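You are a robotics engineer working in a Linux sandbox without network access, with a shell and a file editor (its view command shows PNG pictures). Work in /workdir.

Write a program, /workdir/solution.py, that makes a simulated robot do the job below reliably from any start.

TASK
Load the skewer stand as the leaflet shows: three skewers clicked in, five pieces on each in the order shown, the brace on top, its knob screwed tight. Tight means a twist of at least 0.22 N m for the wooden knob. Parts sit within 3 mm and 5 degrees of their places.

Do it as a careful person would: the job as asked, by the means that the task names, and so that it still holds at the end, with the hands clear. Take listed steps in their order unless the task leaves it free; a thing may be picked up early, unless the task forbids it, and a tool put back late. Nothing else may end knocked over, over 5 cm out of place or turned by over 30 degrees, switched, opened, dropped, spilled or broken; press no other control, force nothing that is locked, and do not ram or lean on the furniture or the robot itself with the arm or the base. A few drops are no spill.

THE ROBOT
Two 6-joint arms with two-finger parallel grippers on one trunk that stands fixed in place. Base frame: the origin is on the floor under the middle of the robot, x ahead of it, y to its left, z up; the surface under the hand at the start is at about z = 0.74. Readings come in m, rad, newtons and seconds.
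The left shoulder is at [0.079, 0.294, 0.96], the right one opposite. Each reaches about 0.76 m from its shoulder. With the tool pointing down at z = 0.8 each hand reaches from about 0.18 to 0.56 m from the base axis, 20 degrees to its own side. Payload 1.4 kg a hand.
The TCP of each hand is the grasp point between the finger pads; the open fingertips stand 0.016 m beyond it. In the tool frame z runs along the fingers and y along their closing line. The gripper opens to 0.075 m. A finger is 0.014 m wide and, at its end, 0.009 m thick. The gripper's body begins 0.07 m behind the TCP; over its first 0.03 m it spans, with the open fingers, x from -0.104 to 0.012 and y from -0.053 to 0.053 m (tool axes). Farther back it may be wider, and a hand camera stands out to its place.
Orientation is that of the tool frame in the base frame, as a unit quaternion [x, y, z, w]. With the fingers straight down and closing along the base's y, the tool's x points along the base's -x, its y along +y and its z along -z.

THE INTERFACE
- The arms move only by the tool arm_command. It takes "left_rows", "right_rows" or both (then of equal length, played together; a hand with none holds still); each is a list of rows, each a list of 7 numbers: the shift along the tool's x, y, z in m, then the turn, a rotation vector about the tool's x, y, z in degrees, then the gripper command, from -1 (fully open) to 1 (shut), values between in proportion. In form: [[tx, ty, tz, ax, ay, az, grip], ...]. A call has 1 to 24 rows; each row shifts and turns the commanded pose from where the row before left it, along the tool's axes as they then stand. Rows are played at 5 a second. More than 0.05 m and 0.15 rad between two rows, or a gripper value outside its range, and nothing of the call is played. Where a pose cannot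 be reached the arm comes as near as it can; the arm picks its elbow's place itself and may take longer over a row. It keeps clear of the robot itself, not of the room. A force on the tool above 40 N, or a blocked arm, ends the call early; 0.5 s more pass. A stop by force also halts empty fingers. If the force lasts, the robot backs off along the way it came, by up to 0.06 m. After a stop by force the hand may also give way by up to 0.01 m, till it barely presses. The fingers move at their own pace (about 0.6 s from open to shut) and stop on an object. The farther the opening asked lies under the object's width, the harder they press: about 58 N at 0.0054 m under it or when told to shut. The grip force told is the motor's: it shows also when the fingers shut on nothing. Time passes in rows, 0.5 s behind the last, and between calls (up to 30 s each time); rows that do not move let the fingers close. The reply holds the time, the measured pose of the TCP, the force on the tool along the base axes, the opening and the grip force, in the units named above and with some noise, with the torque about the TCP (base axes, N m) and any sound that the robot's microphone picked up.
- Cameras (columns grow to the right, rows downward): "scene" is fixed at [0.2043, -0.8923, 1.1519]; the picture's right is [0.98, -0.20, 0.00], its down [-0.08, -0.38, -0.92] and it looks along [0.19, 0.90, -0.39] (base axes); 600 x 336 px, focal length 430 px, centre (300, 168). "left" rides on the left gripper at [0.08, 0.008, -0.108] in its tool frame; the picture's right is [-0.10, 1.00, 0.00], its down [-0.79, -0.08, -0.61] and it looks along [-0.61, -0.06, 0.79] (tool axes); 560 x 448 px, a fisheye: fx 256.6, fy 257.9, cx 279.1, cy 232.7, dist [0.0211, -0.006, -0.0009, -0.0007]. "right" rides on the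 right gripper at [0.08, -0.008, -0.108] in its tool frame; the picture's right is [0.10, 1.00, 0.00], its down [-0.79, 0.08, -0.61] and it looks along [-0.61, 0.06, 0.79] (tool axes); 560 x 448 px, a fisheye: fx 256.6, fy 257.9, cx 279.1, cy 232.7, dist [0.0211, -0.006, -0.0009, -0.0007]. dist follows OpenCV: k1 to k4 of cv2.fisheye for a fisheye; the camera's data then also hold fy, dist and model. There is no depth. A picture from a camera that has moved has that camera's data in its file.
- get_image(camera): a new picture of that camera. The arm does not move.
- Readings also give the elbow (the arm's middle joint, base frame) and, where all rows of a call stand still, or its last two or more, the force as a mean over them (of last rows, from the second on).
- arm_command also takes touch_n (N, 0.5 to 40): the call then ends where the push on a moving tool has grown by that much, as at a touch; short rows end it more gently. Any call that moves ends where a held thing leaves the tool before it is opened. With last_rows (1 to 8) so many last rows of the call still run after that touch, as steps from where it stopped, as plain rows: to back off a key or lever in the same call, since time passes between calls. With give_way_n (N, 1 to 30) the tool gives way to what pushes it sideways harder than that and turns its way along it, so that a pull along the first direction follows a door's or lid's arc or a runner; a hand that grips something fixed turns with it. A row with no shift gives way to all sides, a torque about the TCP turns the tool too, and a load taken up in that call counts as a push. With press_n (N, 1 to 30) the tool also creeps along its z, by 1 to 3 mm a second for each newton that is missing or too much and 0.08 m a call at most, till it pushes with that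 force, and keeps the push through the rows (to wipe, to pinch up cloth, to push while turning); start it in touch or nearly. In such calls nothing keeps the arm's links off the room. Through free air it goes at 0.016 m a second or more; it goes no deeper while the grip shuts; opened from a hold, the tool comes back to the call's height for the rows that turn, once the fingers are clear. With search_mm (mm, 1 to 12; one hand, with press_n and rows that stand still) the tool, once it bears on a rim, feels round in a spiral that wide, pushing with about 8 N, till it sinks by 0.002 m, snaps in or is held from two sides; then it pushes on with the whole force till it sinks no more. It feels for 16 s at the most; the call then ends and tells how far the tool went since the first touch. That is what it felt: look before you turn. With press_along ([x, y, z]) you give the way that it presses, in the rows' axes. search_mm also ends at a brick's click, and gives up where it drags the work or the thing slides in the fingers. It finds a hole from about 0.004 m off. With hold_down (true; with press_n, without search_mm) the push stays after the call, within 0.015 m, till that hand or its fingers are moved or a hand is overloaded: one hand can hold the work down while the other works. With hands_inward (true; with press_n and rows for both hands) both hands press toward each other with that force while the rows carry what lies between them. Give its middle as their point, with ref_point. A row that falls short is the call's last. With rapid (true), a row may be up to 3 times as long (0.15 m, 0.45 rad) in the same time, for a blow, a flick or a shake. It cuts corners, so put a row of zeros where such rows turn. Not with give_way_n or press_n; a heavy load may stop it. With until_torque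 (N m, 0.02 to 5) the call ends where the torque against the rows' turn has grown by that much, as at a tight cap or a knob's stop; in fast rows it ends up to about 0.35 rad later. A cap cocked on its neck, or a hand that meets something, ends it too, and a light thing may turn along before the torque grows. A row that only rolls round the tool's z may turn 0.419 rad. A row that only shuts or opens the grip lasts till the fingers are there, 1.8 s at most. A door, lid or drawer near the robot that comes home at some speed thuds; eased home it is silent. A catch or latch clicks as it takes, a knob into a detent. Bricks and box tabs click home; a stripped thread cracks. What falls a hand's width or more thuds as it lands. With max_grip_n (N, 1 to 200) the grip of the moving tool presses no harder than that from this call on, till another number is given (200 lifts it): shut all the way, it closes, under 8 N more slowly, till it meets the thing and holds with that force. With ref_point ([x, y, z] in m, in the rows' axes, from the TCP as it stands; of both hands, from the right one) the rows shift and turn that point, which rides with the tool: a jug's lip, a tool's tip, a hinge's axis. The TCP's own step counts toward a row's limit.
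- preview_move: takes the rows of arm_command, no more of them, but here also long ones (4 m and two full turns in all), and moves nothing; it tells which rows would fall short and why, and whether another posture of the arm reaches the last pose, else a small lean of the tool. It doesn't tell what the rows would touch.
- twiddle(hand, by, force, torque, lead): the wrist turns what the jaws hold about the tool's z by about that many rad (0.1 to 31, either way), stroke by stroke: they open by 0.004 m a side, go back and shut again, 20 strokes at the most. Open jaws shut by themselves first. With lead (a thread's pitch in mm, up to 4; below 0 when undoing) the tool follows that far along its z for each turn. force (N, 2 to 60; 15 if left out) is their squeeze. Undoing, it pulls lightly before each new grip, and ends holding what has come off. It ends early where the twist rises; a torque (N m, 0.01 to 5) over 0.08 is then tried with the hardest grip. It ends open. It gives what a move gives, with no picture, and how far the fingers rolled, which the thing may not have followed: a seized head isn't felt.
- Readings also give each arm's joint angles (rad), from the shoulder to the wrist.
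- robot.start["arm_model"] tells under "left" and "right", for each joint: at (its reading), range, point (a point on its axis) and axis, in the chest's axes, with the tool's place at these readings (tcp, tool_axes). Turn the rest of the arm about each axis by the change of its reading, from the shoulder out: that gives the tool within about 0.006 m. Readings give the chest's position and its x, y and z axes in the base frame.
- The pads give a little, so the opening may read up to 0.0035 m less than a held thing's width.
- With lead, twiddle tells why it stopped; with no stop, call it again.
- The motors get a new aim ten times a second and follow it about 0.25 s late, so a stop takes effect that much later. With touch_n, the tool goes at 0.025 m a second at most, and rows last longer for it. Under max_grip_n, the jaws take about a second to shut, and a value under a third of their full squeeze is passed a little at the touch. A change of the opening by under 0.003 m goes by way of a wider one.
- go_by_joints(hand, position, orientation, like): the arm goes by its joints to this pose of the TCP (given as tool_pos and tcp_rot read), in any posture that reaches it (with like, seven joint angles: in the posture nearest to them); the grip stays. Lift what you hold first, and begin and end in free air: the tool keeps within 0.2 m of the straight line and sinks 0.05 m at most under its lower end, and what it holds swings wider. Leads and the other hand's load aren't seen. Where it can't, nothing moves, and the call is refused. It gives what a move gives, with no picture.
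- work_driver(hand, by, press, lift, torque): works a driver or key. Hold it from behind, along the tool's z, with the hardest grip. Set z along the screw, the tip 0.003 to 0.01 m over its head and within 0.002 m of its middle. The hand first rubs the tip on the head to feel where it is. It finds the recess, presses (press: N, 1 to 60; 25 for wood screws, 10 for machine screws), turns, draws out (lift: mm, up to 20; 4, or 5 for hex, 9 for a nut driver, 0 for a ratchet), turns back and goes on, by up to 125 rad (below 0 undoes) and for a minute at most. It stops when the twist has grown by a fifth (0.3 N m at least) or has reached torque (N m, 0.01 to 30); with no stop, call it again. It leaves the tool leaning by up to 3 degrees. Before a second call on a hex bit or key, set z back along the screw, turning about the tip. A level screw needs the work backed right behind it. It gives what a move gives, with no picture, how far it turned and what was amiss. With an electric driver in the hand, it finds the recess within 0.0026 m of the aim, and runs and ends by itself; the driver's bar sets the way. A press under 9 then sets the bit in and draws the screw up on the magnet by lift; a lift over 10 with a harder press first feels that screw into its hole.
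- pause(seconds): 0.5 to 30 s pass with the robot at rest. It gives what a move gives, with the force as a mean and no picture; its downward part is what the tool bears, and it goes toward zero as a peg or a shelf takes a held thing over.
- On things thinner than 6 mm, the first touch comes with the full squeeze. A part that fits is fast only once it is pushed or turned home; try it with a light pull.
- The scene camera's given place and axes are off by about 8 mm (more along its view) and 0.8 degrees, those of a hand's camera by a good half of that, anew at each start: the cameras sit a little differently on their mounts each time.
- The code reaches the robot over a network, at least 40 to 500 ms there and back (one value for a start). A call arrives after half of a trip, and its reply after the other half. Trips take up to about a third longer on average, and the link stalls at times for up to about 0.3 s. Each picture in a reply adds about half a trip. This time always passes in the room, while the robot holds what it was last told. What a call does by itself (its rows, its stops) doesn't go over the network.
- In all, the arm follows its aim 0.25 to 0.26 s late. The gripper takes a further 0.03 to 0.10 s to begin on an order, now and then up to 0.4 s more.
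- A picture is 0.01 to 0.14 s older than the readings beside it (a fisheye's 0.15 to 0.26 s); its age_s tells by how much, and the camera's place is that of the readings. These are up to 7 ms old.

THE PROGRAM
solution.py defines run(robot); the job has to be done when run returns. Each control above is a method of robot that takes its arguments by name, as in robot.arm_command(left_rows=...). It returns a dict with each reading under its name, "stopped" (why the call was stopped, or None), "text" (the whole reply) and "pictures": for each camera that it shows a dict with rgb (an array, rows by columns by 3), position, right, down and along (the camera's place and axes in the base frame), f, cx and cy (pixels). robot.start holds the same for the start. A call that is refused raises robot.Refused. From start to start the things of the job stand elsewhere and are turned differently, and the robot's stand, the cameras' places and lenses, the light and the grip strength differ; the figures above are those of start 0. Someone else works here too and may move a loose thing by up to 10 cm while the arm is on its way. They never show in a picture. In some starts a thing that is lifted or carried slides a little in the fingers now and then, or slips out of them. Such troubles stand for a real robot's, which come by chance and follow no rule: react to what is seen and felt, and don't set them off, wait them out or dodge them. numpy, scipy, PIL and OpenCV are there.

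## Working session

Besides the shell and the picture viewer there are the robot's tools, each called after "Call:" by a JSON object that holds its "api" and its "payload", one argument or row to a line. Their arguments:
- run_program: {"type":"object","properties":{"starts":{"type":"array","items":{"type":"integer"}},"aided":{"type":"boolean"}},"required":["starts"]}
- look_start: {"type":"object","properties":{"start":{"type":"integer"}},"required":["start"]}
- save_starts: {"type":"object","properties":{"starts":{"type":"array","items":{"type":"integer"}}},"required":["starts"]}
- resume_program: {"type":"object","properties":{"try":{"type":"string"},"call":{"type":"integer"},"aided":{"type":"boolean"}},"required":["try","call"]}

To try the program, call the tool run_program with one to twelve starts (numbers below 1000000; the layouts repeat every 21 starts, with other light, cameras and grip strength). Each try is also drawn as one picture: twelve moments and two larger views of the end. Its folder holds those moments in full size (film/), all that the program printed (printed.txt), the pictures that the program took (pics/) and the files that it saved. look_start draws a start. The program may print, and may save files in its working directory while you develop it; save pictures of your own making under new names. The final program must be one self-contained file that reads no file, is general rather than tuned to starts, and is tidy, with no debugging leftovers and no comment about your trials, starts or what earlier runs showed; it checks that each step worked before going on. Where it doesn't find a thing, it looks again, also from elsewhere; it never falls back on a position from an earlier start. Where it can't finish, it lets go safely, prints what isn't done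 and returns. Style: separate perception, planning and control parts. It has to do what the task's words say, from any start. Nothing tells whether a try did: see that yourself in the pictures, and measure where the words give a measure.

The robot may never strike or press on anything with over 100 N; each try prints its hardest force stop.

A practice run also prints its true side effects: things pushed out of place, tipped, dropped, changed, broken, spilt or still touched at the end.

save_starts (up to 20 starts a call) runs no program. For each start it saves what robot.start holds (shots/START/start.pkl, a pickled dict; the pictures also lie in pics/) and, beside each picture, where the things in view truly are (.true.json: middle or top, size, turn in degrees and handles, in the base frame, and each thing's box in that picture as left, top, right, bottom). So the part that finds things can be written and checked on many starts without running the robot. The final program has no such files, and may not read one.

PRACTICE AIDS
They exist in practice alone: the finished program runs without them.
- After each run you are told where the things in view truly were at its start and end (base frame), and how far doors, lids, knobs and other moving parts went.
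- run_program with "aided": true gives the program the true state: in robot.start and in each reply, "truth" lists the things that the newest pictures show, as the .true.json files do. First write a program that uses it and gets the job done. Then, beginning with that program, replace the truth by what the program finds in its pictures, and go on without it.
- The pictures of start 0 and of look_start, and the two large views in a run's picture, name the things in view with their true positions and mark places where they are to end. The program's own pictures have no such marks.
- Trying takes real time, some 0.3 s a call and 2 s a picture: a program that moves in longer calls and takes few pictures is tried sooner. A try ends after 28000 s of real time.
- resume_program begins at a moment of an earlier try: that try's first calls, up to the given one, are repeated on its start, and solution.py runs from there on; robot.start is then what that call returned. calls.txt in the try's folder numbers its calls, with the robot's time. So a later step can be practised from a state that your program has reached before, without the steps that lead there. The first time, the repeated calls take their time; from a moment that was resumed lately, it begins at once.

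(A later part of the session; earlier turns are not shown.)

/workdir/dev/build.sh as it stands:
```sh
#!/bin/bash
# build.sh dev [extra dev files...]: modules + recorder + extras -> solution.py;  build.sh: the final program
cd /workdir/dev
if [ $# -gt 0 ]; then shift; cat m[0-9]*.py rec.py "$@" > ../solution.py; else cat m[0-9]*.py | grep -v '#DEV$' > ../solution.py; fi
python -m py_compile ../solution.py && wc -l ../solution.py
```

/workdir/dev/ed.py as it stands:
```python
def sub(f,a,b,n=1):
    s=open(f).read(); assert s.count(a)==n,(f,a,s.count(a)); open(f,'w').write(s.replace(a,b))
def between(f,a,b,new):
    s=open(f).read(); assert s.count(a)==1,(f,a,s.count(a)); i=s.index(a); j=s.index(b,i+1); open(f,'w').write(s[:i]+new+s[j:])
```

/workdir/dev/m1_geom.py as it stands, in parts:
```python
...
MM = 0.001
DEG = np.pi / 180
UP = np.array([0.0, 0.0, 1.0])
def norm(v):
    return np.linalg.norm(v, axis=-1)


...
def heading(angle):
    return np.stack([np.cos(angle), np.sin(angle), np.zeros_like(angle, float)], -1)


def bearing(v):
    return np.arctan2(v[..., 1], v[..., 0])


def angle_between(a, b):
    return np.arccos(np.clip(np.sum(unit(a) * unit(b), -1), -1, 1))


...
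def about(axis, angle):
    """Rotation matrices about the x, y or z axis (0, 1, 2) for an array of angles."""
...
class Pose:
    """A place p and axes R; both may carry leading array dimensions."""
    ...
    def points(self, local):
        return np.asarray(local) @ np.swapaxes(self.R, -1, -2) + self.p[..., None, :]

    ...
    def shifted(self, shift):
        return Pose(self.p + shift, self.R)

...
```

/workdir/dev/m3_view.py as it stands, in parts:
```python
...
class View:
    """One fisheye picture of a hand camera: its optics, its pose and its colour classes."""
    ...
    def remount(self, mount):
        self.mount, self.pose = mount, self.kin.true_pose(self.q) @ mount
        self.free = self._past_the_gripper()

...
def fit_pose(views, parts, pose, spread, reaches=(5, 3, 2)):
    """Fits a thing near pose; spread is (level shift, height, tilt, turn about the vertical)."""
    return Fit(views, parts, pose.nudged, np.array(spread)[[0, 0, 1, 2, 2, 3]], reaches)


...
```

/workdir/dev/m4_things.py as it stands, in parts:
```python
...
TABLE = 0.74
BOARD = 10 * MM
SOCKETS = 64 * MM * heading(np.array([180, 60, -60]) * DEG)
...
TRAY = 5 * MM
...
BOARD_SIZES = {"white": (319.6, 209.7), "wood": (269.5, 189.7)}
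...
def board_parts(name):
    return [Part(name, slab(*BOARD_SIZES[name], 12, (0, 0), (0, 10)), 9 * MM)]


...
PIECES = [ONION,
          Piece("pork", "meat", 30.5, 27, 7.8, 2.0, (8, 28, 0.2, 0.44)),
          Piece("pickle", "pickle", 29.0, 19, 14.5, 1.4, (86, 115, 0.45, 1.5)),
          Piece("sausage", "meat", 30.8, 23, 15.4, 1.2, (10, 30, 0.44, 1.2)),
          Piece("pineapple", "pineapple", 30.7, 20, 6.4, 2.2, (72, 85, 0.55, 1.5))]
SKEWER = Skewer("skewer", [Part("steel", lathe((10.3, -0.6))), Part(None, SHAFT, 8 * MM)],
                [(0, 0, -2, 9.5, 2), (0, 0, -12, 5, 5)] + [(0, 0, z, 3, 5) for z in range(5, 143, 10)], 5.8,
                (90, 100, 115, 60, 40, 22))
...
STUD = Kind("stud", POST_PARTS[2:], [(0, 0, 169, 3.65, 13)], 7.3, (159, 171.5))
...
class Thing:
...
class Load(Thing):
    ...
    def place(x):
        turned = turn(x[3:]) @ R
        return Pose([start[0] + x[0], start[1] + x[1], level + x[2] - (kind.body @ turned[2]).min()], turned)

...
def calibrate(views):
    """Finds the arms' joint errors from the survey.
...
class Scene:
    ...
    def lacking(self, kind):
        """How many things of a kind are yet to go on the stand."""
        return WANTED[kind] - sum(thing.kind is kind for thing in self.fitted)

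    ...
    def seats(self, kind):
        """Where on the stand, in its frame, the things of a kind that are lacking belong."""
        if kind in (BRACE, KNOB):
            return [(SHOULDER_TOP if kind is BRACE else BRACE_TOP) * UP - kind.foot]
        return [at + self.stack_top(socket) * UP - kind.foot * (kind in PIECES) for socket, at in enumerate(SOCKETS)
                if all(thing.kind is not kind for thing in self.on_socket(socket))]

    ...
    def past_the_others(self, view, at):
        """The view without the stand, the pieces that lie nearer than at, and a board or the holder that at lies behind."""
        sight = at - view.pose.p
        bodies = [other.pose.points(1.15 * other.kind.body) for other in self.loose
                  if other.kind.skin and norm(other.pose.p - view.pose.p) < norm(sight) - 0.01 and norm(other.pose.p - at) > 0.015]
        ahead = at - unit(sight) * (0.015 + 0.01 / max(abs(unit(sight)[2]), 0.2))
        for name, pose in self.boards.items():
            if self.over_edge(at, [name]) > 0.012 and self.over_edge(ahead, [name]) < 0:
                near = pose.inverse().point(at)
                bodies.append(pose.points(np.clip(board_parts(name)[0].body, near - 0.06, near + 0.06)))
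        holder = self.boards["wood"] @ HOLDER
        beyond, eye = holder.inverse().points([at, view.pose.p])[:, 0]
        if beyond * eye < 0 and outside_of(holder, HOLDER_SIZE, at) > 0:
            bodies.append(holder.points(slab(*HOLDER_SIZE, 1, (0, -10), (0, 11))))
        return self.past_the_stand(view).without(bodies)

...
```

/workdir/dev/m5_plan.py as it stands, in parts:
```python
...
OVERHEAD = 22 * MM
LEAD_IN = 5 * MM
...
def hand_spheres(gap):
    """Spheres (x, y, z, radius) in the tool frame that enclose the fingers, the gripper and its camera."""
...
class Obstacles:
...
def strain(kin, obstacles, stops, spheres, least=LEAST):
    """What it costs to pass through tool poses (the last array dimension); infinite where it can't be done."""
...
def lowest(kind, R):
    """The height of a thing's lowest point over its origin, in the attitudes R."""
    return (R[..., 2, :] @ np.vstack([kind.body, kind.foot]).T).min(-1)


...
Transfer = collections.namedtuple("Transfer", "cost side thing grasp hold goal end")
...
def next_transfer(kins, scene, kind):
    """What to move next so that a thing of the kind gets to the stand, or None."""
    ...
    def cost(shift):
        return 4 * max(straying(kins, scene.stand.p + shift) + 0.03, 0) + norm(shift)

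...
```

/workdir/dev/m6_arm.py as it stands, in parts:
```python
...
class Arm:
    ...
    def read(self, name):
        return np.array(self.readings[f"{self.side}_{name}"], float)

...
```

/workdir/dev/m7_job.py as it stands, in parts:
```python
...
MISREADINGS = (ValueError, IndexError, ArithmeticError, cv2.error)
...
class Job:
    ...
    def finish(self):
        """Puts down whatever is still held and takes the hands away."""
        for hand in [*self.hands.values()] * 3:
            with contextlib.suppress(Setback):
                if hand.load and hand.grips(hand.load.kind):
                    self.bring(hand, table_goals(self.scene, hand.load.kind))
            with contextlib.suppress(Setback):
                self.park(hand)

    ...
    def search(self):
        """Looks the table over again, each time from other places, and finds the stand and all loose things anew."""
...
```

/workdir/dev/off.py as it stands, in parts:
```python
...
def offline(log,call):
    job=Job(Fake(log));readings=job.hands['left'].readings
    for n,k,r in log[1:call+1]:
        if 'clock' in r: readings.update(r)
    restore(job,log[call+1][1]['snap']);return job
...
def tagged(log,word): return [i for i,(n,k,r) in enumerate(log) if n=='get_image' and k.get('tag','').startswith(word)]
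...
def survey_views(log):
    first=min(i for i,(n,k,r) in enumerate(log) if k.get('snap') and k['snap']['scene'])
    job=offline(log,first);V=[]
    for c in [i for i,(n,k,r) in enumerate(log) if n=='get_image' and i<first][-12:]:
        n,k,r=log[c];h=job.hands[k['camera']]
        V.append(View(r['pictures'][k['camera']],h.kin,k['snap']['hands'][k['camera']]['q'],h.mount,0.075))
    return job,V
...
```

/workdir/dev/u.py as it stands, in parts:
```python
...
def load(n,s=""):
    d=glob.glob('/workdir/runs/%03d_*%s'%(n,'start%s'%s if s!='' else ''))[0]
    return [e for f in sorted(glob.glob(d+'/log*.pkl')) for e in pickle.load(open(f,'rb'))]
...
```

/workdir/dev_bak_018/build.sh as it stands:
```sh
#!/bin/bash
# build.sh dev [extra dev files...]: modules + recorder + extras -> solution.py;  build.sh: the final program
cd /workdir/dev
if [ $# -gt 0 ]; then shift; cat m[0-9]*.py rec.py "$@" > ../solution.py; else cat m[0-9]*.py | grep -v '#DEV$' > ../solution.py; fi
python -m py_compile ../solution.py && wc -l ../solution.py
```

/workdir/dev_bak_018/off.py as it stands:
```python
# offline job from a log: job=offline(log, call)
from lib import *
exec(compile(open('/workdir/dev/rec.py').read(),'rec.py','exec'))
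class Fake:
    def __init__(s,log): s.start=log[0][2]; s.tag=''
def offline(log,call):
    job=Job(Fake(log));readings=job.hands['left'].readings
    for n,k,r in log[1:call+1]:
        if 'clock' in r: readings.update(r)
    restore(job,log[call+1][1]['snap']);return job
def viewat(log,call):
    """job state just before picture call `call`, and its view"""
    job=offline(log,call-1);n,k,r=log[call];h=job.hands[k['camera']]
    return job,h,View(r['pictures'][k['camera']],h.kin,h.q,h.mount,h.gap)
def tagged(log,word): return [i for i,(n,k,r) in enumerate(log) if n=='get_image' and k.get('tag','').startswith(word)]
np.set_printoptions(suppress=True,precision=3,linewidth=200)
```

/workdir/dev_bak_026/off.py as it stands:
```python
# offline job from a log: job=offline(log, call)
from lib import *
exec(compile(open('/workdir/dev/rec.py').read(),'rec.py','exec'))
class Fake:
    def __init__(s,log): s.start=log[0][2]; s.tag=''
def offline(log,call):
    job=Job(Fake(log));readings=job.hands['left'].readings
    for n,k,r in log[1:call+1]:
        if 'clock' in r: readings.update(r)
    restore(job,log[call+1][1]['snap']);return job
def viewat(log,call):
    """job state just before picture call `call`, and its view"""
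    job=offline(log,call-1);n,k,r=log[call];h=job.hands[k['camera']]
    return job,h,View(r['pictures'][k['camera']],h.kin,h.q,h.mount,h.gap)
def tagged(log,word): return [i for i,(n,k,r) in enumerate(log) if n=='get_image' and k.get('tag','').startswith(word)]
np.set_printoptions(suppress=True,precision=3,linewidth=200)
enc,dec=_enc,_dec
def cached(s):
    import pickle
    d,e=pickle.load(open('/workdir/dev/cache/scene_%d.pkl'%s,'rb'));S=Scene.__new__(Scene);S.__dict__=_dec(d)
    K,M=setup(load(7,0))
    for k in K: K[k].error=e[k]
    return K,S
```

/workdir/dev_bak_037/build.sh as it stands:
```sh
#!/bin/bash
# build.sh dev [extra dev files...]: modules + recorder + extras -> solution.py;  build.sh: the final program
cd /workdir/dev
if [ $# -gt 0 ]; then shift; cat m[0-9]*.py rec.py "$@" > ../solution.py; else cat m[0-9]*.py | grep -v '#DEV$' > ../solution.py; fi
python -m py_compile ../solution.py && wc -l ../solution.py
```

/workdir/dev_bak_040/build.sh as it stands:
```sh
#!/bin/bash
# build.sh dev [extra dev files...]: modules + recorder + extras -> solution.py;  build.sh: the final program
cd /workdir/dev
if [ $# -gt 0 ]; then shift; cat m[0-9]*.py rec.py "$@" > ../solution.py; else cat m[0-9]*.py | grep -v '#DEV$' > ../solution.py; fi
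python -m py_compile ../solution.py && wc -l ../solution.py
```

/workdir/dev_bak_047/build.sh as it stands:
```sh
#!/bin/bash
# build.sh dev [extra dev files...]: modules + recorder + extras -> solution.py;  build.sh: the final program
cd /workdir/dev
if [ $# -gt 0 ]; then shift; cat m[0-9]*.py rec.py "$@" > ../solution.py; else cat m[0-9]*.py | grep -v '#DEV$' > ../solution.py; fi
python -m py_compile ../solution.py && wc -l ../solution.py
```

```bash
cd /workdir/dev; cat > _e.py <<'E'
from ed import *
between('m4_things.py',"    print('    steady'","\n\ndef register",'''
    def agrees(view, parts, pose):
        return fit_pose([view], parts, pose, (MM, MM, 1e-5, 1e-5), (2,)).agreement > 0.3

    steady = [agrees(views[i], parts, pose) and any(agrees(views[i], board_parts(name), boards[name]) for name in boards)
              for i, *_ in matches]
    print('    steady', steady)  #DEV
    return pose, boards, all(steady)
''')
E
cat ed.py; python _e.py; grep -n "def calibrate" -A34 m4_things.py; sed -n 170,192p ../runs/049_start523/printed.txt | cut -c1-150; sed -n 385,412p ../runs/049_start528/printed.txt | cut -c1-150
```

```text
def sub(f,a,b,n=1):
    s=open(f).read(); assert s.count(a)==n,(f,a,s.count(a)); open(f,'w').write(s.replace(a,b))
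def between(f,a,b,new):
    s=open(f).read(); assert s.count(a)==1,(f,a,s.count(a)); i=s.index(a); j=s.index(b,i+1); open(f,'w').write(s[:i]+new+s[j:])
520:def calibrate(views):
521-    """Finds the arms' joint errors from the survey.
522-
523-    Returns the poses of the stand and the boards, and whether the stand kept its place all through the views.
524-    """
525-    parts, guesses, matches = RIM_PARTS + SOCKET_PARTS, [], []
526-    for i, view in enumerate(views):
527-        guess = guess_stand(view)
528-        fit = guess and fit_from_afar(view, parts, guess, (0.02, 4 * DEG), (12, 8, 4, 2))
529-        if fit and fit.agreement > 0.55:
530-            guesses.append(guess)
531-            matches.append((i, 0, trace(view, fit.pose, parts, 2)))
532-    arms = list(dict.fromkeys(views[i].kin for i, *_ in matches))
533-    if len(arms) < 2:
534-        return None, {}, False
535-    stand = Landmark(parts, on_table(np.median([guess.p for guess in guesses], 0), bearing(guesses[0].R[:, 0])))
536-    for reach in (60, 4):
537-        adjust(views, [stand], arms, reach, matches)
538-    pose, boards = register(views, stand, arms)
539-
540-    def agrees(view, parts, pose):
541-        return fit_pose([view], parts, pose, (MM, MM, 1e-5, 1e-5), (2,)).agreement > 0.3
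542-
543-    steady = [agrees(views[i], parts, pose) and any(agrees(views[i], board_parts(name), boards[name]) for name in boards)
544-              for i, *_ in matches]
545-    print('    steady', steady)  #DEV
546-    return pose, boards, all(steady)
547-
548-
549-def register(views, stand, arms=()):
550-    """Makes the views agree on the stand (a landmark), the boards and the pieces; returns the first two's poses."""
551-    boards = {name: find_board(views, name) for name in BOARD_SIZES}
552-    boards = {name: Landmark(board_parts(name), pose) for name, pose in boards.items() if pose}
553-    landmarks = [stand, *boards.values()]
554-    adjust(views, landmarks, arms, 6)
[168 304s] pork left [685.74 324.23 753.52] to [ 502.28 -131.92  881.  ] cost 2.83 tilt 48 hold 48
    ways ['1: 0.78', '1: 0.77', '1: 0.79', '88: 0.74', '1: 0.77']
    examine [-0.73  6.81 -0.02] tilt 1 agree 0.78
    at [ 1.24 -3.64 -1.78] [2.4  2.46 0.3 ] agree 0.84
    short [-1.45 -0.07  2.52] [-2.2 -1.9  0.2]
    gap 29.8 held [-1.18 -0.05  2.44]
    in hand [2.6  0.29 1.38] [0.74 2.1  1.42] agree 0.86
    stand [ 0.55 -0.52  1.37] [-0.11  0.1   0.33] agree 0.71
    miss [ 3.7 -0.1] height 22.2 lean 2.8
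      aim [ 1.96 -0.26] twist 0.0 height 4.0
    in hand [ 2.06 -0.28  2.79] [-0.55 -9.07 -3.17] agree 0.83
    stand [1.14 0.07 1.61] [-0.25  0.19  0.06] agree 0.61
    miss [2.63 2.13] height 3.2 lean 1.3
      aim [2.63 2.13] twist 0.0 height 3.2
      aim [-0.85  0.31] twist 0.0 height 3.8
    dipped 3.5 off [ 2.7  -0.29] F [ 0.3  0.4 -0.7]
    lowered 45.9 of 50.0 off [-0.37 -1.79] F [ 1.3 -0.6 -0.2] gap 29.8
    > 186 heard: thud
    stand [2.74 1.04 1.8 ] [-0.07 -0.02  0.15] agree 0.70
    shows nan
[188 343s] pork left [664.05 193.88 759.75] to [504.36 -21.09 836.  ] cost 4.83 tilt 41 hold 64
    ways ['20: 0.90', '20: 0.90', '23: 0.89', '4: 0.66', '92: 0.55']
    examine [-1.76  5.03 -1.72] tilt 20 agree 0.90
    shows 0.9174136
[393 783s] brace right [ 302.97 -400.3   765.54] to [ 356.86 -121.54  895.5 ] cost 0.07 tilt 10 hold 10
    ways ['0: 0.71']
    examine [ 0.5  -2.33 -0.97] tilt 0 agree 0.71
    at [2.71 1.95 0.31] [ 0.72 -2.93  0.33] agree 0.69
    short [-3.34  0.13  0.22] [0.1 0.2 2.2]
    gap 28.9 held [-2.44 -0.62 -0.15]
    > 405 stopped in row 8 (right hand): the held thing left the tool; the commanded pose is now the measured one
Setback with the brace: it slipped out of the jaws
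    follow stand [-0.28  0.09  0.  ] [0.5, 0.44, 0.44, 0.44, 0.46, 0.51, 0.48, 0.45, 0.44, 0.45, 0.45]
    new knob [ 555.16 -399.72  766.85] tilt 0 score 0.92 4
search 431 12 {'skewer': 0, 'onion': 0, 'pork': 0, 'pickle': 0, 'sausage': 0, 'pineapple': 0, 'brace': 1, 'knob': 1}
[431 843s] brace right [ 331.79 -349.08  748.91] to [ 356.67 -121.79  895.51] cost 0.16 tilt 9 hold 10
    ways ['1: 0.75']
    examine [ 2.7   0.41 -0.38] tilt 1 agree 0.75
    at [ 0.42 -0.41  0.23] [ 0.44 -0.87 -0.17] agree 0.71
    short [-0.67 -1.9   0.56] [-0.4 -0.5  1.6]
    gap 28.0 held [-0.93 -0.64  1.14]
    > 440 stopped in row 8 (right hand): the held thing left the tool; the commanded pose is now the measured one
Setback with the brace: it slipped out of the jaws
    follow stand [-0.01  0.26  0.  ] [0.5, 0.43, 0.44, 0.44, 0.45, 0.5, 0.46, 0.44, 0.44, 0.43, 0.43]
    new knob [ 555.22 -399.68  765.98] tilt 0 score 0.93 4
search 466 12 {'skewer': 0, 'onion': 0, 'pork': 0, 'pickle': 0, 'sausage': 0, 'pineapple': 0, 'brace': 1, 'knob': 1}
[466 907s] brace right [ 366.71 -322.47  749.51] to [ 356.6  -122.    895.51] cost 0.11 tilt 9 hold 10
    ways ['1: 0.76']
    examine [ 2.1   0.46 -2.05] tilt 1 agree 0.76
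    at [ 1.19 -1.76  1.4 ] [ 0.47 -0.89 -0.25] agree 0.71
    short [-4.07 -2.11  0.52] [-0.7  0.6  2.3]
```

```bash
cd /workdir/dev; cat > t105.py <<'E'
# can a thing dropped in the tray be taken?
from off import *
from multiprocessing import Pool
import time,sys
def one(a):
    s,frac,seed=a
    log=load(49,s);calls=tagged(log,'hover');c=calls[int(frac*len(calls))]
    job=offline(log,c-2);S=job.scene;S.tried=[];kind=S.next_kind
    if kind not in PIECES: return []
    rng=np.random.default_rng(seed);out=[]
    for rep in range(6):
        while True:
            r,az=0.085*np.sqrt(rng.random()),rng.random()*7
            at=S.stand.p+r*heading(az)
            if r>0.022 and norm((at-S.stand.points(SOCKETS))[:,:2]).min()>0.029: break
        R=about(2,rng.random()*7)@about(1,rng.choice([0,0,90])*DEG)
        t=Thing(kind,Pose([at[0],at[1],TABLE+TRAY-lowest(kind,R)],R))
        S.loose=[o for o in S.loose if o.kind is not kind]+[t]
        while S.lacking(kind)>1: S.fitted.append(Thing(kind,Pose(S.seats(kind)[0])))
        t0=time.time();tr=next_transfer(job.kins,S,kind)
        out.append('%d %s r %.0f az %.0f tilt %.0f: %s %.0fs'%(s,kind.name,r/MM,bearing(heading(az))/DEG,angle_between(R[:,2],UP)/DEG,'NONE' if tr is None else '%s %.1f %s'%(tr.side,tr.cost,'stand' if tr.goal.seat else 'table'),time.time()-t0))
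    return out
if __name__=='__main__':
    for out in Pool(2).imap(one,[(s,f,s+int(f*100)) for s in (539,542,524,528) for f in (0.3,0.7)]):
        for o in out: print(o)
E
OMP_NUM_THREADS=1 timeout 550 python t105.py
```

```text
539 pork r 85 az -155 tilt 90: right 6.2 stand 14s
539 pork r 74 az 15 tilt 0: right 3.8 stand 18s
539 pork r 79 az 25 tilt 90: NONE 20s
539 pork r 66 az 25 tilt 0: right 7.7 stand 16s
539 pork r 40 az -82 tilt 0: NONE 34s
539 pork r 72 az 97 tilt 0: right 3.1 stand 1s
539 pineapple r 77 az 1 tilt 90: NONE 6s
539 pineapple r 42 az 0 tilt 0: NONE 14s
539 pineapple r 39 az 15 tilt 0: NONE 14s
539 pineapple r 55 az 2 tilt 90: NONE 5s
539 pineapple r 60 az -152 tilt 90: NONE 5s
539 pineapple r 51 az 13 tilt 90: NONE 9s
542 pork r 66 az 95 tilt 90: right 4.7 table 9s
542 pork r 73 az 102 tilt 90: right 9.2 table 13s
542 pork r 80 az -107 tilt 0: right 3.5 stand 19s
542 pork r 82 az 110 tilt 90: right 4.8 stand 12s
542 pork r 59 az 4 tilt 90: NONE 17s
542 pork r 57 az 150 tilt 90: NONE 13s
542 sausage r 34 az 124 tilt 90: right 5.2 table 13s
542 sausage r 62 az 106 tilt 0: right 1.2 stand 1s
542 sausage r 43 az -91 tilt 0: right 8.8 table 8s
542 sausage r 35 az -35 tilt 0: NONE 31s
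542 sausage r 64 az -134 tilt 0: right 1.3 stand 1s
542 sausage r 62 az -106 tilt 90: right 1.0 stand 1s
524 pork r 23 az -13 tilt 0: NONE 39s
524 pork r 65 az -132 tilt 0: right 1.8 stand 2s
524 pork r 65 az -17 tilt 0: right 2.1 stand 2s
524 pork r 49 az -29 tilt 0: right 6.8 stand 13s
524 pork r 49 az 2 tilt 90: right 6.0 table 15s
524 pork r 65 az -102 tilt 90: right 4.2 table 9s
524 sausage r 54 az 17 tilt 90: right 7.0 table 5s
524 sausage r 53 az 23 tilt 90: NONE 20s
524 sausage r 79 az 19 tilt 90: right 6.5 table 7s
524 sausage r 36 az 13 tilt 0: NONE 42s
524 sausage r 73 az 153 tilt 0: left 3.7 stand 2s
524 sausage r 37 az 35 tilt 90: NONE 16s
528 pork r 38 az 11 tilt 0: right 10.8 table 10s
528 pork r 82 az -100 tilt 0: right 4.2 stand 1s
528 pork r 68 az 10 tilt 90: right 6.3 table 14s
528 pork r 57 az 124 tilt 0: right 1.5 stand 1s
528 pork r 66 az -12 tilt 90: right 10.0 table 11s
528 pork r 64 az 139 tilt 90: left 4.8 table 7s
528 sausage r 84 az 31 tilt 0: right 2.8 stand 1s
528 sausage r 78 az -21 tilt 0: right 2.9 stand 1s
528 sausage r 82 az -122 tilt 90: right 6.5 table 8s
528 sausage r 29 az 118 tilt 0: right 10.2 table 9s
528 sausage r 81 az 115 tilt 0: left 1.3 stand 1s
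528 sausage r 62 az -16 tilt 90: right 4.1 table 11s
```

```bash
cd /workdir/dev; cat > _a.py <<'E'
import glob,re,numpy as np
n=sl=0
for f in sorted(glob.glob('/workdir/runs/0[2-4]*_start*/printed.txt')):
    L=open(f).read().splitlines()
    m=[l for l in L if l.startswith('survey')]
    if not m: continue
    n+=1
    st=np.array(re.search(r'stand \[(.*?)\]',m[0]).group(1).split(),float)
    for i,l in enumerate(L):
        if 'slipped' in l and l.startswith('Setback'):
            sl+=1
            nxt=[x for x in L[i+1:] if x.startswith('[') or x.startswith('Setback')][:1]
            kind=l.split()[3].rstrip(':')
            news=[]
            for x in L[i+1:i+40]:
                if x.startswith('search'): break
                if x.strip().startswith('new '+kind):
                    p=np.array(re.search(r'\[(.*?)\]',x).group(1).split(),float)
                    if np.hypot(*(p-st)[:2])<100: news.append(p)
            if news or (nxt and nxt[0].startswith('Setback')): print(f.split('/')[-2],kind,news,nxt[0][:70] if nxt else '', '|',L[-2][:40])
print(n,sl)
E
python _a.py
```

```text
031_start46 brace [] Setback with the brace: there is no way to take it | Giving up: no headway with the brace
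041_start424 knob [] Setback with the knob: it isn't to be seen | Giving up: no knob is to be had
048_start518 knob [] Setback with the knob: it isn't to be seen | Not done: 1 x knob, tightening the knob
94 27
```

```bash
cd /workdir/dev; cat m1_geom.py; sed -n 1,256p m3_view.py; sed -n 305,340p m3_view.py
```

```text
"""Loads the skewer stand: three skewers, five pieces on each, the brace and its knob.

Parts of this file: geometry, arm kinematics, perception, planning, control, and the job itself.
Lengths are in metres, angles in radians unless a name says otherwise.
"""
import collections
import contextlib
import copy
import itertools

import cv2
import numpy as np
from scipy.optimize import least_squares
from scipy.sparse.csgraph import dijkstra
from scipy.spatial.transform import Rotation

# ======================================================================================
# Geometry
# ======================================================================================

MM = 0.001
DEG = np.pi / 180
UP = np.array([0.0, 0.0, 1.0])


def norm(v):
    return np.linalg.norm(v, axis=-1)


def unit(v):
    return v / (norm(v)[..., None] + 1e-12)


def ramp(x, lo, hi):
    """0 at lo, 1 at hi, flat beyond."""
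    return np.clip((x - lo) / (hi - lo), 0, 1)


def wrap(angle, period=2 * np.pi):
    return (angle + period / 2) % period - period / 2


def heading(angle):
    return np.stack([np.cos(angle), np.sin(angle), np.zeros_like(angle, float)], -1)


def bearing(v):
    return np.arctan2(v[..., 1], v[..., 0])


def angle_between(a, b):
    return np.arccos(np.clip(np.sum(unit(a) * unit(b), -1), -1, 1))


def turn(vector):
    """Rotation matrices of rotation vectors."""
    vector = np.array(vector, float)
    return cv2.Rodrigues(vector)[0] if vector.ndim == 1 else Rotation.from_rotvec(vector).as_matrix()


def turn_vector(R):
    return Rotation.from_matrix(R).as_rotvec()


def turn_onto(a, b):
    """The smallest rotation that takes direction a to direction b."""
    return turn(unit(np.cross(a, b)) * angle_between(a, b))


def about(axis, angle):
    """Rotation matrices about the x, y or z axis (0, 1, 2) for an array of angles."""
    i, j = (axis + 1) % 3, (axis + 2) % 3
    R = np.zeros(np.shape(angle) + (3, 3))
    R[..., axis, axis] = 1
    R[..., i, i] = R[..., j, j] = np.cos(angle)
    R[..., j, i] = np.sin(angle)
    R[..., i, j] = -R[..., j, i]
    return R


def apply(R, v):
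    return (R @ np.asarray(v, float)[..., None])[..., 0]


def nearest_rotation(M):
    U, _, V = np.linalg.svd(np.asarray(M, float))
    return U @ V


def leaning(azimuth, tilt):
    """Tool axes with a level closing line, the fingers pointing down and by tilt toward azimuth."""
    return about(2, azimuth) @ about(1, -np.asarray(tilt)) @ np.diag([-1.0, 1.0, -1.0])


class Pose:
    """A place p and axes R; both may carry leading array dimensions."""

    def __init__(self, p, R=None):
        self.p = np.array(p, float)
        self.R = np.eye(3) if R is None else np.array(R, float)
        if self.p.shape[:-1] != self.R.shape[:-2]:
            self.p, self.R = self.p + 0 * self.R[..., 0], self.R + 0 * self.p[..., None]

    def __matmul__(self, other):
        return Pose(self.p + apply(self.R, other.p), self.R @ other.R)

    def __getitem__(self, index):
        index = np.index_exp[index]
        return Pose(self.p[index + np.index_exp[:]], self.R[index + np.index_exp[:, :]])

    def inverse(self):
        Rt = np.swapaxes(self.R, -1, -2)
        return Pose(-apply(Rt, self.p), Rt)

    def points(self, local):
        return np.asarray(local) @ np.swapaxes(self.R, -1, -2) + self.p[..., None, :]

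    def point(self, local):
        return self.p + apply(self.R, local)

    def shifted(self, shift):
        return Pose(self.p + shift, self.R)

    def nudged(self, x):
        """Shifted by x[:3] and turned in place by the rotation vector x[3:6]."""
        return Pose(self.p + x[..., :3], turn(x[..., 3:6]) @ self.R)

    def toward(self, other, fractions):
        """Poses on the straight way to other."""
        f = np.asarray(fractions)[:, None]
        return self.nudged(f * np.r_[other.p - self.p, turn_vector(other.R @ self.R.T)])

    @property
    def axis(self):
        return self.R[..., 2]


def stack(poses):
    return Pose([pose.p for pose in poses], [pose.R for pose in poses])


# ======================================================================================
# Perception: pictures, outlines and model fitting
# ======================================================================================

IMAGE_RADIUS = 270
ANCHOR = np.array([-1.5, 0, 10]) * MM
FINGER_OUTLINE = np.array([[-31.1, 0.7, -13.4], [-17.9, -0.3, 1.0], [-5.7, -0.7, 12.3], [-4.1, -0.7, 14.0],
                           [4.8, -0.5, 14.0], [6.3, 1.5, 15.6], [5.3, 5.4, -1.3], [5.7, 7.0, -11.6],
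                           [5.2, 16.6, -33.7]]) * MM
FINGER_ROOT = np.array([[-75, 0, -52], [5, 0, -45], [5, 28, -55]]) * MM


def sample(image, uv):
    flat = np.asarray(uv, np.float32).reshape(-1, 2)
    pad = -len(flat) % 256
    grid = np.pad(flat, ((0, pad), (0, 0))).reshape(-1, 256, 2)
    values = cv2.remap(image, grid, None, cv2.INTER_LINEAR).reshape((-1,) + image.shape[2:])
    return values[:len(flat)].reshape(np.shape(uv)[:-1] + image.shape[2:])


def blank(mask, rim):
    rim = rim.round().astype(np.int32)
    cv2.fillPoly(mask, [rim], 0)
    cv2.polylines(mask, [rim], True, 0, 3)


def camera_pose(picture):
    axes = np.transpose([picture["right"], picture["down"], picture["along"]])
    return Pose(picture["position"], nearest_rotation(axes))


class View:
    """One fisheye picture of a hand camera: its optics, its pose and its colour classes."""

    def __init__(self, picture, kin, q, mount, gap):
        self.image = np.asarray(picture["rgb"], np.float32)
        self.focal = np.array([picture["f"], picture["fy"]])
        self.centre = np.array([picture["cx"], picture["cy"]])
        self.bend = np.r_[picture["dist"][::-1], 1.0]
        self.kin, self.q, self.gap = kin, q, gap
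        grey = self.image[385:445, 230:330].mean((0, 1))
        level = np.log(cv2.GaussianBlur(self.image, (0, 0), 0.7) + 3) - np.log(grey + 3)
        red, yellow = level[..., 0] - level[..., 1], level[..., 1] - level[..., 2] - 0.02
        self.hue, self.chroma, self.light = np.arctan2(yellow, red) / DEG, np.hypot(red, yellow), level.mean(2)
        self.classes = {}
        self.remount(mount)

    def remount(self, mount):
        self.mount, self.pose = mount, self.kin.true_pose(self.q) @ mount
        self.free = self._past_the_gripper()

    def _past_the_gripper(self):
        free = np.zeros(self.light.shape, np.uint8)
        cv2.circle(free, tuple(int(c) for c in self.centre), IMAGE_RADIUS, 1, -1)
        free[:3], free[338:] = 0, 0
        for side in (-1, 1):
            finger = (np.vstack([FINGER_OUTLINE, FINGER_ROOT]) + [0, self.gap / 2, 0]) * [1, side, 1]
            blank(free, cv2.convexHull(self.pixels(self.mount.inverse().points(finger)).astype(np.float32)))
        return free.astype(np.float32)

    def without(self, bodies):
        """This view, with whatever the convex bodies cover left out."""
        view = copy.copy(self)
        view.free = self.free.copy()
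        for body in bodies:
            rim = silhouette(self, Pose(np.zeros(3)), body)[1]
            if norm(rim - self.centre).min() < IMAGE_RADIUS:
                blank(view.free, rim)
        return view

    @property
    def tool(self):
        return self.pose @ self.mount.inverse()

    def pixels(self, local):
        off_axis = norm(local[..., :2]) + 1e-12
        angle = np.arctan2(off_axis, local[..., 2])
        radius = angle * np.polyval(self.bend, np.minimum(angle, 1.3) ** 2)
        return local[..., :2] * (radius / off_axis)[..., None] * self.focal + self.centre

    def project(self, points):
        return self.pixels((np.asarray(points) - self.pose.p) @ self.pose.R)

    def rays(self, uv):
        flat = (np.asarray(uv, float) - self.centre) / self.focal
        angle = radius = norm(flat) + 1e-12
        for _ in range(5):
            angle = radius / np.polyval(self.bend, angle ** 2)
        local = np.concatenate([flat * (np.sin(angle) / radius)[..., None], np.cos(angle)[..., None]], -1)
        return local @ self.pose.R.T

    def on_level(self, uv, height):
        """Where the rays through uv meet the level plane at height."""
        rays, eye = self.rays(uv), self.pose.p
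        return eye + rays * ((height - eye[2]) / np.minimum(rays[..., 2], -0.02))[..., None]

    def sees(self, points):
        return sample(self.free, self.project(points)) > 0.99

    def at(self, name, points):
        return sample(self.colour(name), self.project(points))

    def colour(self, name):
        """How much each pixel looks like the named material, from 0 to 1."""
        if name not in self.classes:
            self.classes[name] = MATERIALS[name](self).astype(np.float32)
        return self.classes[name]

    def tinted(self, hues, chromas):
        return ramp(self.hue, *hues[:2]) * ramp(self.hue, *hues[:1:-1]) * ramp(self.chroma, *chromas)

    def skin(self, pixels):
        """The hue and the chroma of the patch that the pixels span, apart from where it is dazzling or glossy."""
        hull = cv2.fillConvexPoly(np.zeros_like(self.free), cv2.convexHull(pixels.astype(np.int32)), 1)
        inside = hull * self.free > 0
        if not inside.any():
            return np.nan, np.nan
        peak = self.image[inside].max(1)
        return np.median(self.hue[inside][peak <= max(250, np.percentile(peak, 15))]), np.percentile(self.chroma[inside], 80)

    def blobs(self, name, least=12):
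        """The pixels of each patch of a material."""
        mask = (self.colour(name) * self.free > 0.5).astype(np.uint8)
        count, labels, stats, _ = cv2.connectedComponentsWithStats(mask, connectivity=4)
        return [np.argwhere(labels[y:y + h, x:x + w] == i)[:, ::-1] + [x, y]
                for i, (x, y, w, h, area) in enumerate(stats) if i and area >= least]


def light_wood(view):
    """The wooden board has the table's hue, but is more golden than the table, even in a glare."""
    wooden = view.tinted((38, 45, 64, 72), (0.1, 0.14))
    golden = np.log(np.maximum(view.chroma * np.sin(view.hue * DEG), 0.01)) + 0.5 * view.light
    return wooden * ramp(golden - np.median(np.r_[golden[wooden * view.free > 0.5], 0]), 0.14, 0.32)


def streak(view):
    """Thin, bright and colourless, as a skewer is unless it stands upright."""
    shine = (view.light - 1.5 * view.chroma).astype(np.float32)
    ridge = cv2.morphologyEx(shine, cv2.MORPH_TOPHAT, cv2.getStructuringElement(cv2.MORPH_ELLIPSE, (15, 15)))
    return ramp(ridge, 0.15, 0.4) * ramp(view.chroma, 0.25, 0.13)


MATERIALS = {
    "streak": streak,
    "onion": lambda v: v.tinted((-80, -60, -8, 4), (0.10, 0.2)),
    "pork": lambda v: v.tinted((-5, 5, 28, 38), (0.12, 0.22)) * ramp(v.chroma, 0.56, 0.44),
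    "sausage": lambda v: v.tinted((-5, 5, 30, 40), (0.28, 0.42)),
    "meat": lambda v: v.tinted((-5, 5, 30, 40), (0.06, 0.14)),
    "pickle": lambda v: v.tinted((78, 86, 115, 130), (0.22, 0.42)),
    "pineapple": lambda v: v.tinted((60, 68, 84, 90), (0.3, 0.55)),
    "brass": lambda v: v.tinted((50, 62, 86, 95), (0.3, 0.7)),
    "dark": lambda v: ramp(v.chroma, 0.24, 0.12) * ramp(v.light, 0.55, 0.3),
    "grey": lambda v: ramp(v.chroma, 0.3, 0.16),
    "steel": lambda v: ramp(v.chroma, 0.25, 0.13) * ramp(v.light, -0.1, 0.2),
    "white": lambda v: ramp(v.chroma, 0.24, 0.16) * ramp(v.light, 0.6, 0.9),
    "wood": light_wood,
    "table": lambda v: v.tinted((32, 40, 62, 70), (0.14, 0.23)),
    "knob": lambda v: v.tinted((22, 28, 42, 47), (0.3, 0.4)),
    "shade": lambda v: -v.light,
}


def lathe(*profile, corners=36):
    """Points on a body of revolution given as (radius, height) pairs in mm."""
    circle = heading(np.arange(corners) * 2 * np.pi / corners)
    return np.vstack([radius * circle + height * UP for radius, height in profile]) * MM


def slab(length, width, corner, *profile):
    """Points on a box with rounded corners; profile gives (inset, height) pairs, all in mm."""
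    angles = (np.arange(4)[:, None] + np.linspace(0, 1, 7)).ravel() * np.pi / 2
    centres = np.repeat([[1, 1, 0], [-1, 1, 0], [-1, -1, 0], [1, -1, 0]], 7, 0) * [length / 2 - corner,
                                                                                width / 2 - corner, 0]
    return np.vstack([centres + (corner - inset) * heading(angles) + height * UP for inset, height in profile]) * MM


# A convex part of a thing. Only its outline above floor counts; with no material, any edge will do.
Part = collections.namedtuple("Part", "material body floor", defaults=[-1.0])


def silhouette(view, pose, body, spacing=3.0):
    """Evenly spaced points of a convex body on its outline, their pixels and outward normals."""
    eye = pose.inverse() @ view.pose
    sight = body - eye.p
    along = unit(sight.mean(0))
    across = unit(np.cross(along, eye.R[:, 1]))
    flat = sight @ np.stack([across, np.cross(along, across)], 1) / np.maximum(sight @ along, 1e-3)[:, None]
    first = body[cv2.convexHull((flat * 1000).astype(np.float32), returnPoints=False)[:, 0]]
    loop = np.vstack([first, first[:1]])
    into_camera = eye.inverse()
    run = np.r_[0, np.cumsum(norm(np.diff(view.pixels(into_camera.points(loop)), axis=0)) + 1e-9)]
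    at = np.linspace(0, run[-1], int(np.clip(run[-1] / spacing, 16, 140)), endpoint=False) + 1e-3
    points, ahead = (np.stack([np.interp(s, run, c) for c in loop.T], 1) for s in (at, at + 0.01))
    uv = view.pixels(into_camera.points(points))
    normal = unit((view.pixels(into_camera.points(ahead)) - uv)[:, ::-1] * [1, -1])
    return points, uv, normal * np.sign(np.sum(normal * (uv - uv.mean(0))))


def find_edges(view, material, uv, normal, reach):
    """Where the material ends along each normal, to a fraction of a pixel, and whether it does."""
    steps = np.arange(-reach - 3, reach + 3.01, 0.5)
    line = uv[:, None] + normal[:, None] * steps[:, None]
    k = np.arange(6, len(steps) - 6)
    if material:
        total = np.cumsum(np.pad(sample(view.colour(material), line), ((0, 0), (1, 0))), 1)
        drop = (total[:, k] - total[:, k - 6] - total[:, k + 7] + total[:, k + 1]) / 6
    else:
        level = np.log(sample(view.image, line) + 20)
        drop = np.tanh(2.5 * norm(level[:, k - 2] - level[:, k + 2]))
    best = np.argmax(drop - 0.25 * (steps[k] / reach) ** 2, 1)
    found, offset = drop[np.arange(len(uv)), best] > 0.3, steps[k][best]
    for _ in range(2):
        across = offset[:, None] + np.arange(-3, 3.01, 0.5)
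        rgb = sample(view.image, uv[:, None] + normal[:, None] * across[..., None])
        inner, outer = rgb[:, :3].mean(1), rgb[:, -3:].mean(1)
        contrast = np.sum((inner - outer) ** 2, 1) + 1e-6
        share = np.einsum("nsc,nc->ns", rgb[:, 2:-2] - outer[:, None], inner - outer) / contrast[:, None]
        offset = offset + np.clip(np.clip(share, 0, 1).sum(1) * 0.5 - 2.25, -1, 1) * (contrast > 100)
    return uv + normal * offset[:, None], found


def trace(view, pose, parts, reach):
    """Matches a thing's outline to the picture: its points, their edges, normals and which were found."""
    outlines = [silhouette(view, pose, part.body) for part in parts]
    heights = [part.body.mean(0) @ pose.R[2] for part in parts]
    matches = []
    for part, height, (points, uv, normal) in zip(parts, heights, outlines):
        shown = (sample(view.free, uv + 1.5 * normal) > 0.99) & (points[:, 2] > part.floor)
        for other, above, (_, rim, _) in zip(parts, heights, outlines):
            if other is not part and (above > height or other.material and other.material == part.material):
                rim = rim.astype(np.float32)
                shown &= [cv2.pointPolygonTest(rim, tuple(map(float, p)), False) < 0 for p in uv + 2 * normal]
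        edge, found = find_edges(view, part.material, uv, normal, reach)
        matches.append((points[shown], edge[shown], normal[shown], found[shown]))
    return [np.concatenate(column) for column in zip(*matches)]


def agreement(view, pose, part):
    """The share of a part's outline that lies on edges."""
    points, edge, normal, found = trace(view, pose, [part], 2)
    misses = np.sum((view.project(pose.points(points)) - edge) * normal, 1)[found]
    return np.sum(np.exp(-(misses / 1.2) ** 2)) / max(len(found), 12)


def descend(misses, x, reach, edges):
    """Robust Gauss-Newton steps on x, whose prior is the unit normal; the first misses are in pixels."""
    for softness in (reach, reach / 2, reach / 4):
        miss = misses(x)
        slope = np.stack([misses(x + step) - miss for step in np.eye(len(x)) * 1e-4], 1) * 1e4
        weight = np.ones(len(miss))
        weight[:edges] = 1 / (1 + (miss[:edges] / softness) ** 2) / max(0.6, reach / 3) ** 2
        information = slope.T @ (slope * weight[:, None]) + np.eye(len(x))
        x = x - np.linalg.solve(information, slope.T @ (weight * miss) + x)
    return x, information


    found = trace(view, fit.pose, coloured, 2)[3]
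    bordered = found.sum() / max(len(found), 12)
    fit.agreement, fit.merit = min(fit.agreement, 2 * bordered), fit.agreement + 0.3 * bordered
    return fit


def fit_mount(views):
    """Where the camera truly sits on the hand, from the outline of the open fingers."""
    counts = [5, 6, 4, 1, 1, 5, 4, 7]
    rim = np.array([(a + (b - a) * (i + 0.5) / n, b - a)
                    for a, b, n in zip(FINGER_OUTLINE, FINGER_OUTLINE[1:], counts) for i in range(n)])
    view, mirror = views[0], np.array([1, -1, 1])
    points = rim[:, 0] + [0, view.gap / 2, 0]
    points = view.mount.inverse().points(np.vstack([points, points * mirror]))
    ahead = points + 0.01 * np.vstack([rim[:, 1], -rim[:, 1] * mirror]) @ view.mount.R
    normal = unit((view.pixels(ahead) - view.pixels(points))[:, ::-1] * [1, -1])
    shifts = np.mgrid[-12:13, -12:13, -21:22:3].reshape(3, -1).T * MM
    uv = view.pixels(points - shifts[:, None])
    score = sum(np.clip(sample(v.light, uv + 1.5 * normal) - sample(v.light, uv - 1.5 * normal), -0.1, 0.3).mean(1)
                for v in views)
    shift = shifts[score.argmax()]
    for reach in (3, 2):
        edges = [find_edges(v, "shade", view.pixels(points - shift), normal, reach) for v in views]
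        shift = least_squares(lambda s: np.concatenate([np.sum((view.pixels(points - s) - edge) * normal, 1)[found]
                                                        for edge, found in edges]),
                              shift, loss="cauchy", f_scale=0.5, x_scale=MM).x
    return Pose(view.mount.point(shift), view.mount.R)
```

```bash
cd /workdir/dev; ./build.sh; cat > lint.py <<'E'
import ast,sys,collections,re,builtins,symtable
src=open('/workdir/solution.py').read();T=ast.parse(src)
names=collections.Counter(n.id for n in ast.walk(T) if isinstance(n,ast.Name) and isinstance(n.ctx,ast.Load))
attrs=collections.Counter(n.attr for n in ast.walk(T) if isinstance(n,ast.Attribute) and isinstance(n.ctx,ast.Load))
top=set()
for n in T.body:
    ds=[n.name] if isinstance(n,(ast.FunctionDef,ast.ClassDef)) else [x.id for t in n.targets for x in ast.walk(t) if isinstance(x,ast.Name)] if isinstance(n,ast.Assign) else [(a.asname or a.name).split('.')[0] for a in n.names] if isinstance(n,(ast.Import,ast.ImportFrom)) else []
    for d in ds:
        if d in top: print('twice',d)
        top.add(d)
        if not names[d]: print('unused top',d)
    if isinstance(n,ast.ClassDef):
        for m in n.body:
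            if isinstance(m,ast.FunctionDef) and not attrs[m.name] and not m.name.startswith('__'): print('unused method',n.name,m.name)
for a in {n.attr for n in ast.walk(T) if isinstance(n,ast.Attribute) and isinstance(n.ctx,ast.Store)}:
    if not attrs[a]: print('attr never read',a)
for f in ast.walk(T):
    if isinstance(f,ast.FunctionDef):
        loads={n.id for n in ast.walk(f) if isinstance(n,ast.Name) and isinstance(n.ctx,ast.Load)}
        for n in ast.walk(f):
            if isinstance(n,ast.Name) and isinstance(n.ctx,ast.Store) and n.id not in loads and n.id!='_': print('unused local',f.name,n.id)
        for a in f.args.args:
            if a.arg not in loads and a.arg!='self': print('unused arg',f.name,a.arg)
def walk(t):
    for s in t.get_symbols():
        if s.is_global() and s.is_referenced() and s.get_name() not in top and not hasattr(builtins,s.get_name()): print('undefined',t.get_name(),s.get_name())
    for c in t.get_children(): walk(c)
walk(symtable.symtable(src,'s','exec'))
for i,l in enumerate(src.splitlines(),1):
    if len(l)>int(sys.argv[1]): print(i,len(l),l[:200])
E
python lint.py 128; grep -n "print(" ../solution.py; grep -n "#" ../solution.py | grep -v "====" | wc -l
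```

```text
2621 ../solution.py
unused local blobs count
unused arg close_up view
unused arg close_up pose
undefined top at
undefined top z
undefined top f
undefined top kind
1342 131                   if other.kind.skin and norm(other.pose.p - view.pose.p) < norm(sight) - 0.01 and norm(other.pose.p - at) > 0.015]
1539 129     """What the arm has to keep clear of: the table and the boards, what stands on them, and the room beyond the table's ends."""
1547 130         self.boards = [(pose, np.r_[np.array(BOARD_SIZES[name]) * MM / 2 + 4 * MM, BOARD]) for name, pose in scene.boards.items()]
1703 132     return 1.5 * np.maximum(tries - 1, 0) + uneven + strain(kin, obstacles, stops.shifted(rises), hand_spheres(kind.opening), least)
1738 135     stops = Pose(np.outer([entry + OVERHEAD * (2 if kind is SKEWER else 1), entry - LEAD_IN, *rises], UP), about(2, np.asarray(turns)))
1919 129             options.append(Transfer(cost[best], side, Thing(STUD, scene.stand), scene.stand @ hold[best], hold[best], None, end))
2116 129         """Shifts a point of the tool by a little along two axes and twists it, with the wrist alone, which is the most exact."""
2484 129         """Sets the load's foot over its mate, or by aside (away from the camera, to its right) beside it; returns that place."""
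2240:                print(f"Setback with the {kind.name}: {setback}")
2243:                print(f"Lost track of the {kind.name}: {fault}")
2618:        print(f"Giving up: {trouble}")
2621:    print("Not done: " + ", ".join(job.not_done()) if job.not_done() else "The stand is loaded and its knob is tight.")
27
```

```bash
cd /workdir/dev; cat > _e.py <<'E'
from ed import *
sub('m3_view.py','count, labels, stats, _ = cv2','_, labels, stats, _ = cv2')
sub('m4_things.py','''        bodies = [other.pose.points(1.15 * other.kind.body) for other in self.loose
                  if other.kind.skin and norm(other.pose.p - view.pose.p) < norm(sight) - 0.01 and norm(other.pose.p - at) > 0.015]''',
'''        bodies = [other.pose.points(1.15 * other.kind.body) for other in self.loose if other.kind.skin
                  and norm(other.pose.p - view.pose.p) < norm(sight) - 0.01 and norm(other.pose.p - at) > 0.015]''')
sub('m5_plan.py','''"""What the arm has to keep clear of: the table and the boards, what stands on them, and the room beyond the table's ends."""''',
'''"""What the arm has to keep clear of: the table, all that is on it, and the room beyond its ends."""''')
sub('m5_plan.py','''        self.boards = [(pose, np.r_[np.array(BOARD_SIZES[name]) * MM / 2 + 4 * MM, BOARD]) for name, pose in scene.boards.items()]''',
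'''        self.boards = [(pose, np.r_[np.array(BOARD_SIZES[name]) * MM / 2 + 4 * MM, BOARD])
                       for name, pose in scene.boards.items()]''')
sub('m5_plan.py','''    return 1.5 * np.maximum(tries - 1, 0) + uneven + strain(kin, obstacles, stops.shifted(rises), hand_spheres(kind.opening), least)''',
'''    cost = strain(kin, obstacles, stops.shifted(rises), hand_spheres(kind.opening), least)
    return cost + uneven + 1.5 * np.maximum(tries - 1, 0)''')
sub('m5_plan.py','''    stops = Pose(np.outer([entry + OVERHEAD * (2 if kind is SKEWER else 1), entry - LEAD_IN, *rises], UP), about(2, np.asarray(turns)))''',
'''    heights = [entry + OVERHEAD * (2 if kind is SKEWER else 1), entry - LEAD_IN, *rises]
    stops = Pose(np.outer(heights, UP), about(2, np.asarray(turns)))''')
sub('m5_plan.py','''            options.append(Transfer(cost[best], side, Thing(STUD, scene.stand), scene.stand @ hold[best], hold[best], None, end))''',
'''            options.append(Transfer(cost[best], side, Thing(STUD, scene.stand), scene.stand @ hold[best], hold[best],
                                    None, end))''')
sub('m6_arm.py','''"""Shifts a point of the tool by a little along two axes and twists it, with the wrist alone, which is the most exact."""''',
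'''"""Shifts a point of the tool a little along two axes and twists it, with the wrist alone, as that is most exact."""''')
sub('m7_job.py','''"""Sets the load's foot over its mate, or by aside (away from the camera, to its right) beside it; returns that place."""''',
'''"""Sets the load's foot over its mate, or by aside (away from the camera, to its right) off it; returns where."""''')
sub('m7_job.py','''            with contextlib.suppress(Setback):
                if hand.load and hand.grips''','''            with contextlib.suppress(Setback, *MISREADINGS):
                if hand.load and hand.grips''')
sub('m4_things.py','''    steady = [agrees(views[i], parts, pose) and any(agrees(views[i], board_parts(name), boards[name]) for name in boards)
              for i, *_ in matches]
    print('    steady', steady)  #DEV
    return pose, boards, all(steady)
''','''    steady = all(agrees(views[i], parts, pose) and any(agrees(views[i], board_parts(name), boards[name]) for name in boards)
                 for i, *_ in matches)
    print('    steady', steady)  #DEV
    return pose, boards, steady
''')
E
python _e.py; ./build.sh; python lint.py 128; cat > _a.py <<'E'
from off import *
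import sys,io,contextlib
from multiprocessing import Pool
def one(a):
    r,s=a
    log=load(r,s);job,V=survey_views(log)
    calls=[i for i,(n,k,r_) in enumerate(log) if n=='get_image'][:12];V=[]
    for c in calls:
        n,k,r_=log[c];h=job.hands[k['camera']];V.append(View(r_['pictures'][k['camera']],h.kin,k['snap']['hands'][k['camera']]['q'],h.mount,0.075))
    for k in job.kins.values(): k.error=0*k.error
    for v in V: v.remount(v.mount)
    with contextlib.redirect_stdout(io.StringIO()): stand,boards,steady=calibrate(V)
    return a,steady
A=[(49,s) for s in (526,539,560,581,542,563,522,523,524,525,527,528)]+[(48,s) for s in (500,504,512,513,514,515,516,517,518,519,520,521)]+[(47,s) for s in range(501,512)]
print([(a[1],ok) for a,ok in Pool(2).imap(one,A)])
E
OMP_NUM_THREADS=1 timeout 560 python _a.py
```

```text
2625 ../solution.py
unused arg close_up view
unused arg close_up pose
undefined top at
undefined top z
undefined top f
undefined top kind
[(526, False), (539, True), (560, True), (581, True), (542, True), (563, True), (522, True), (523, True), (524, True), (525, True), (527, True), (528, True), (500, True), (504, True), (512, True), (513, True), (514, True), (515, True), (516, True), (517, True), (518, True), (519, True), (520, True), (521, False), (501, True), (502, True), (503, True), (504, True), (505, True), (506, True), (507, True), (508, True), (509, True), (510, True), (511, True)]
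```

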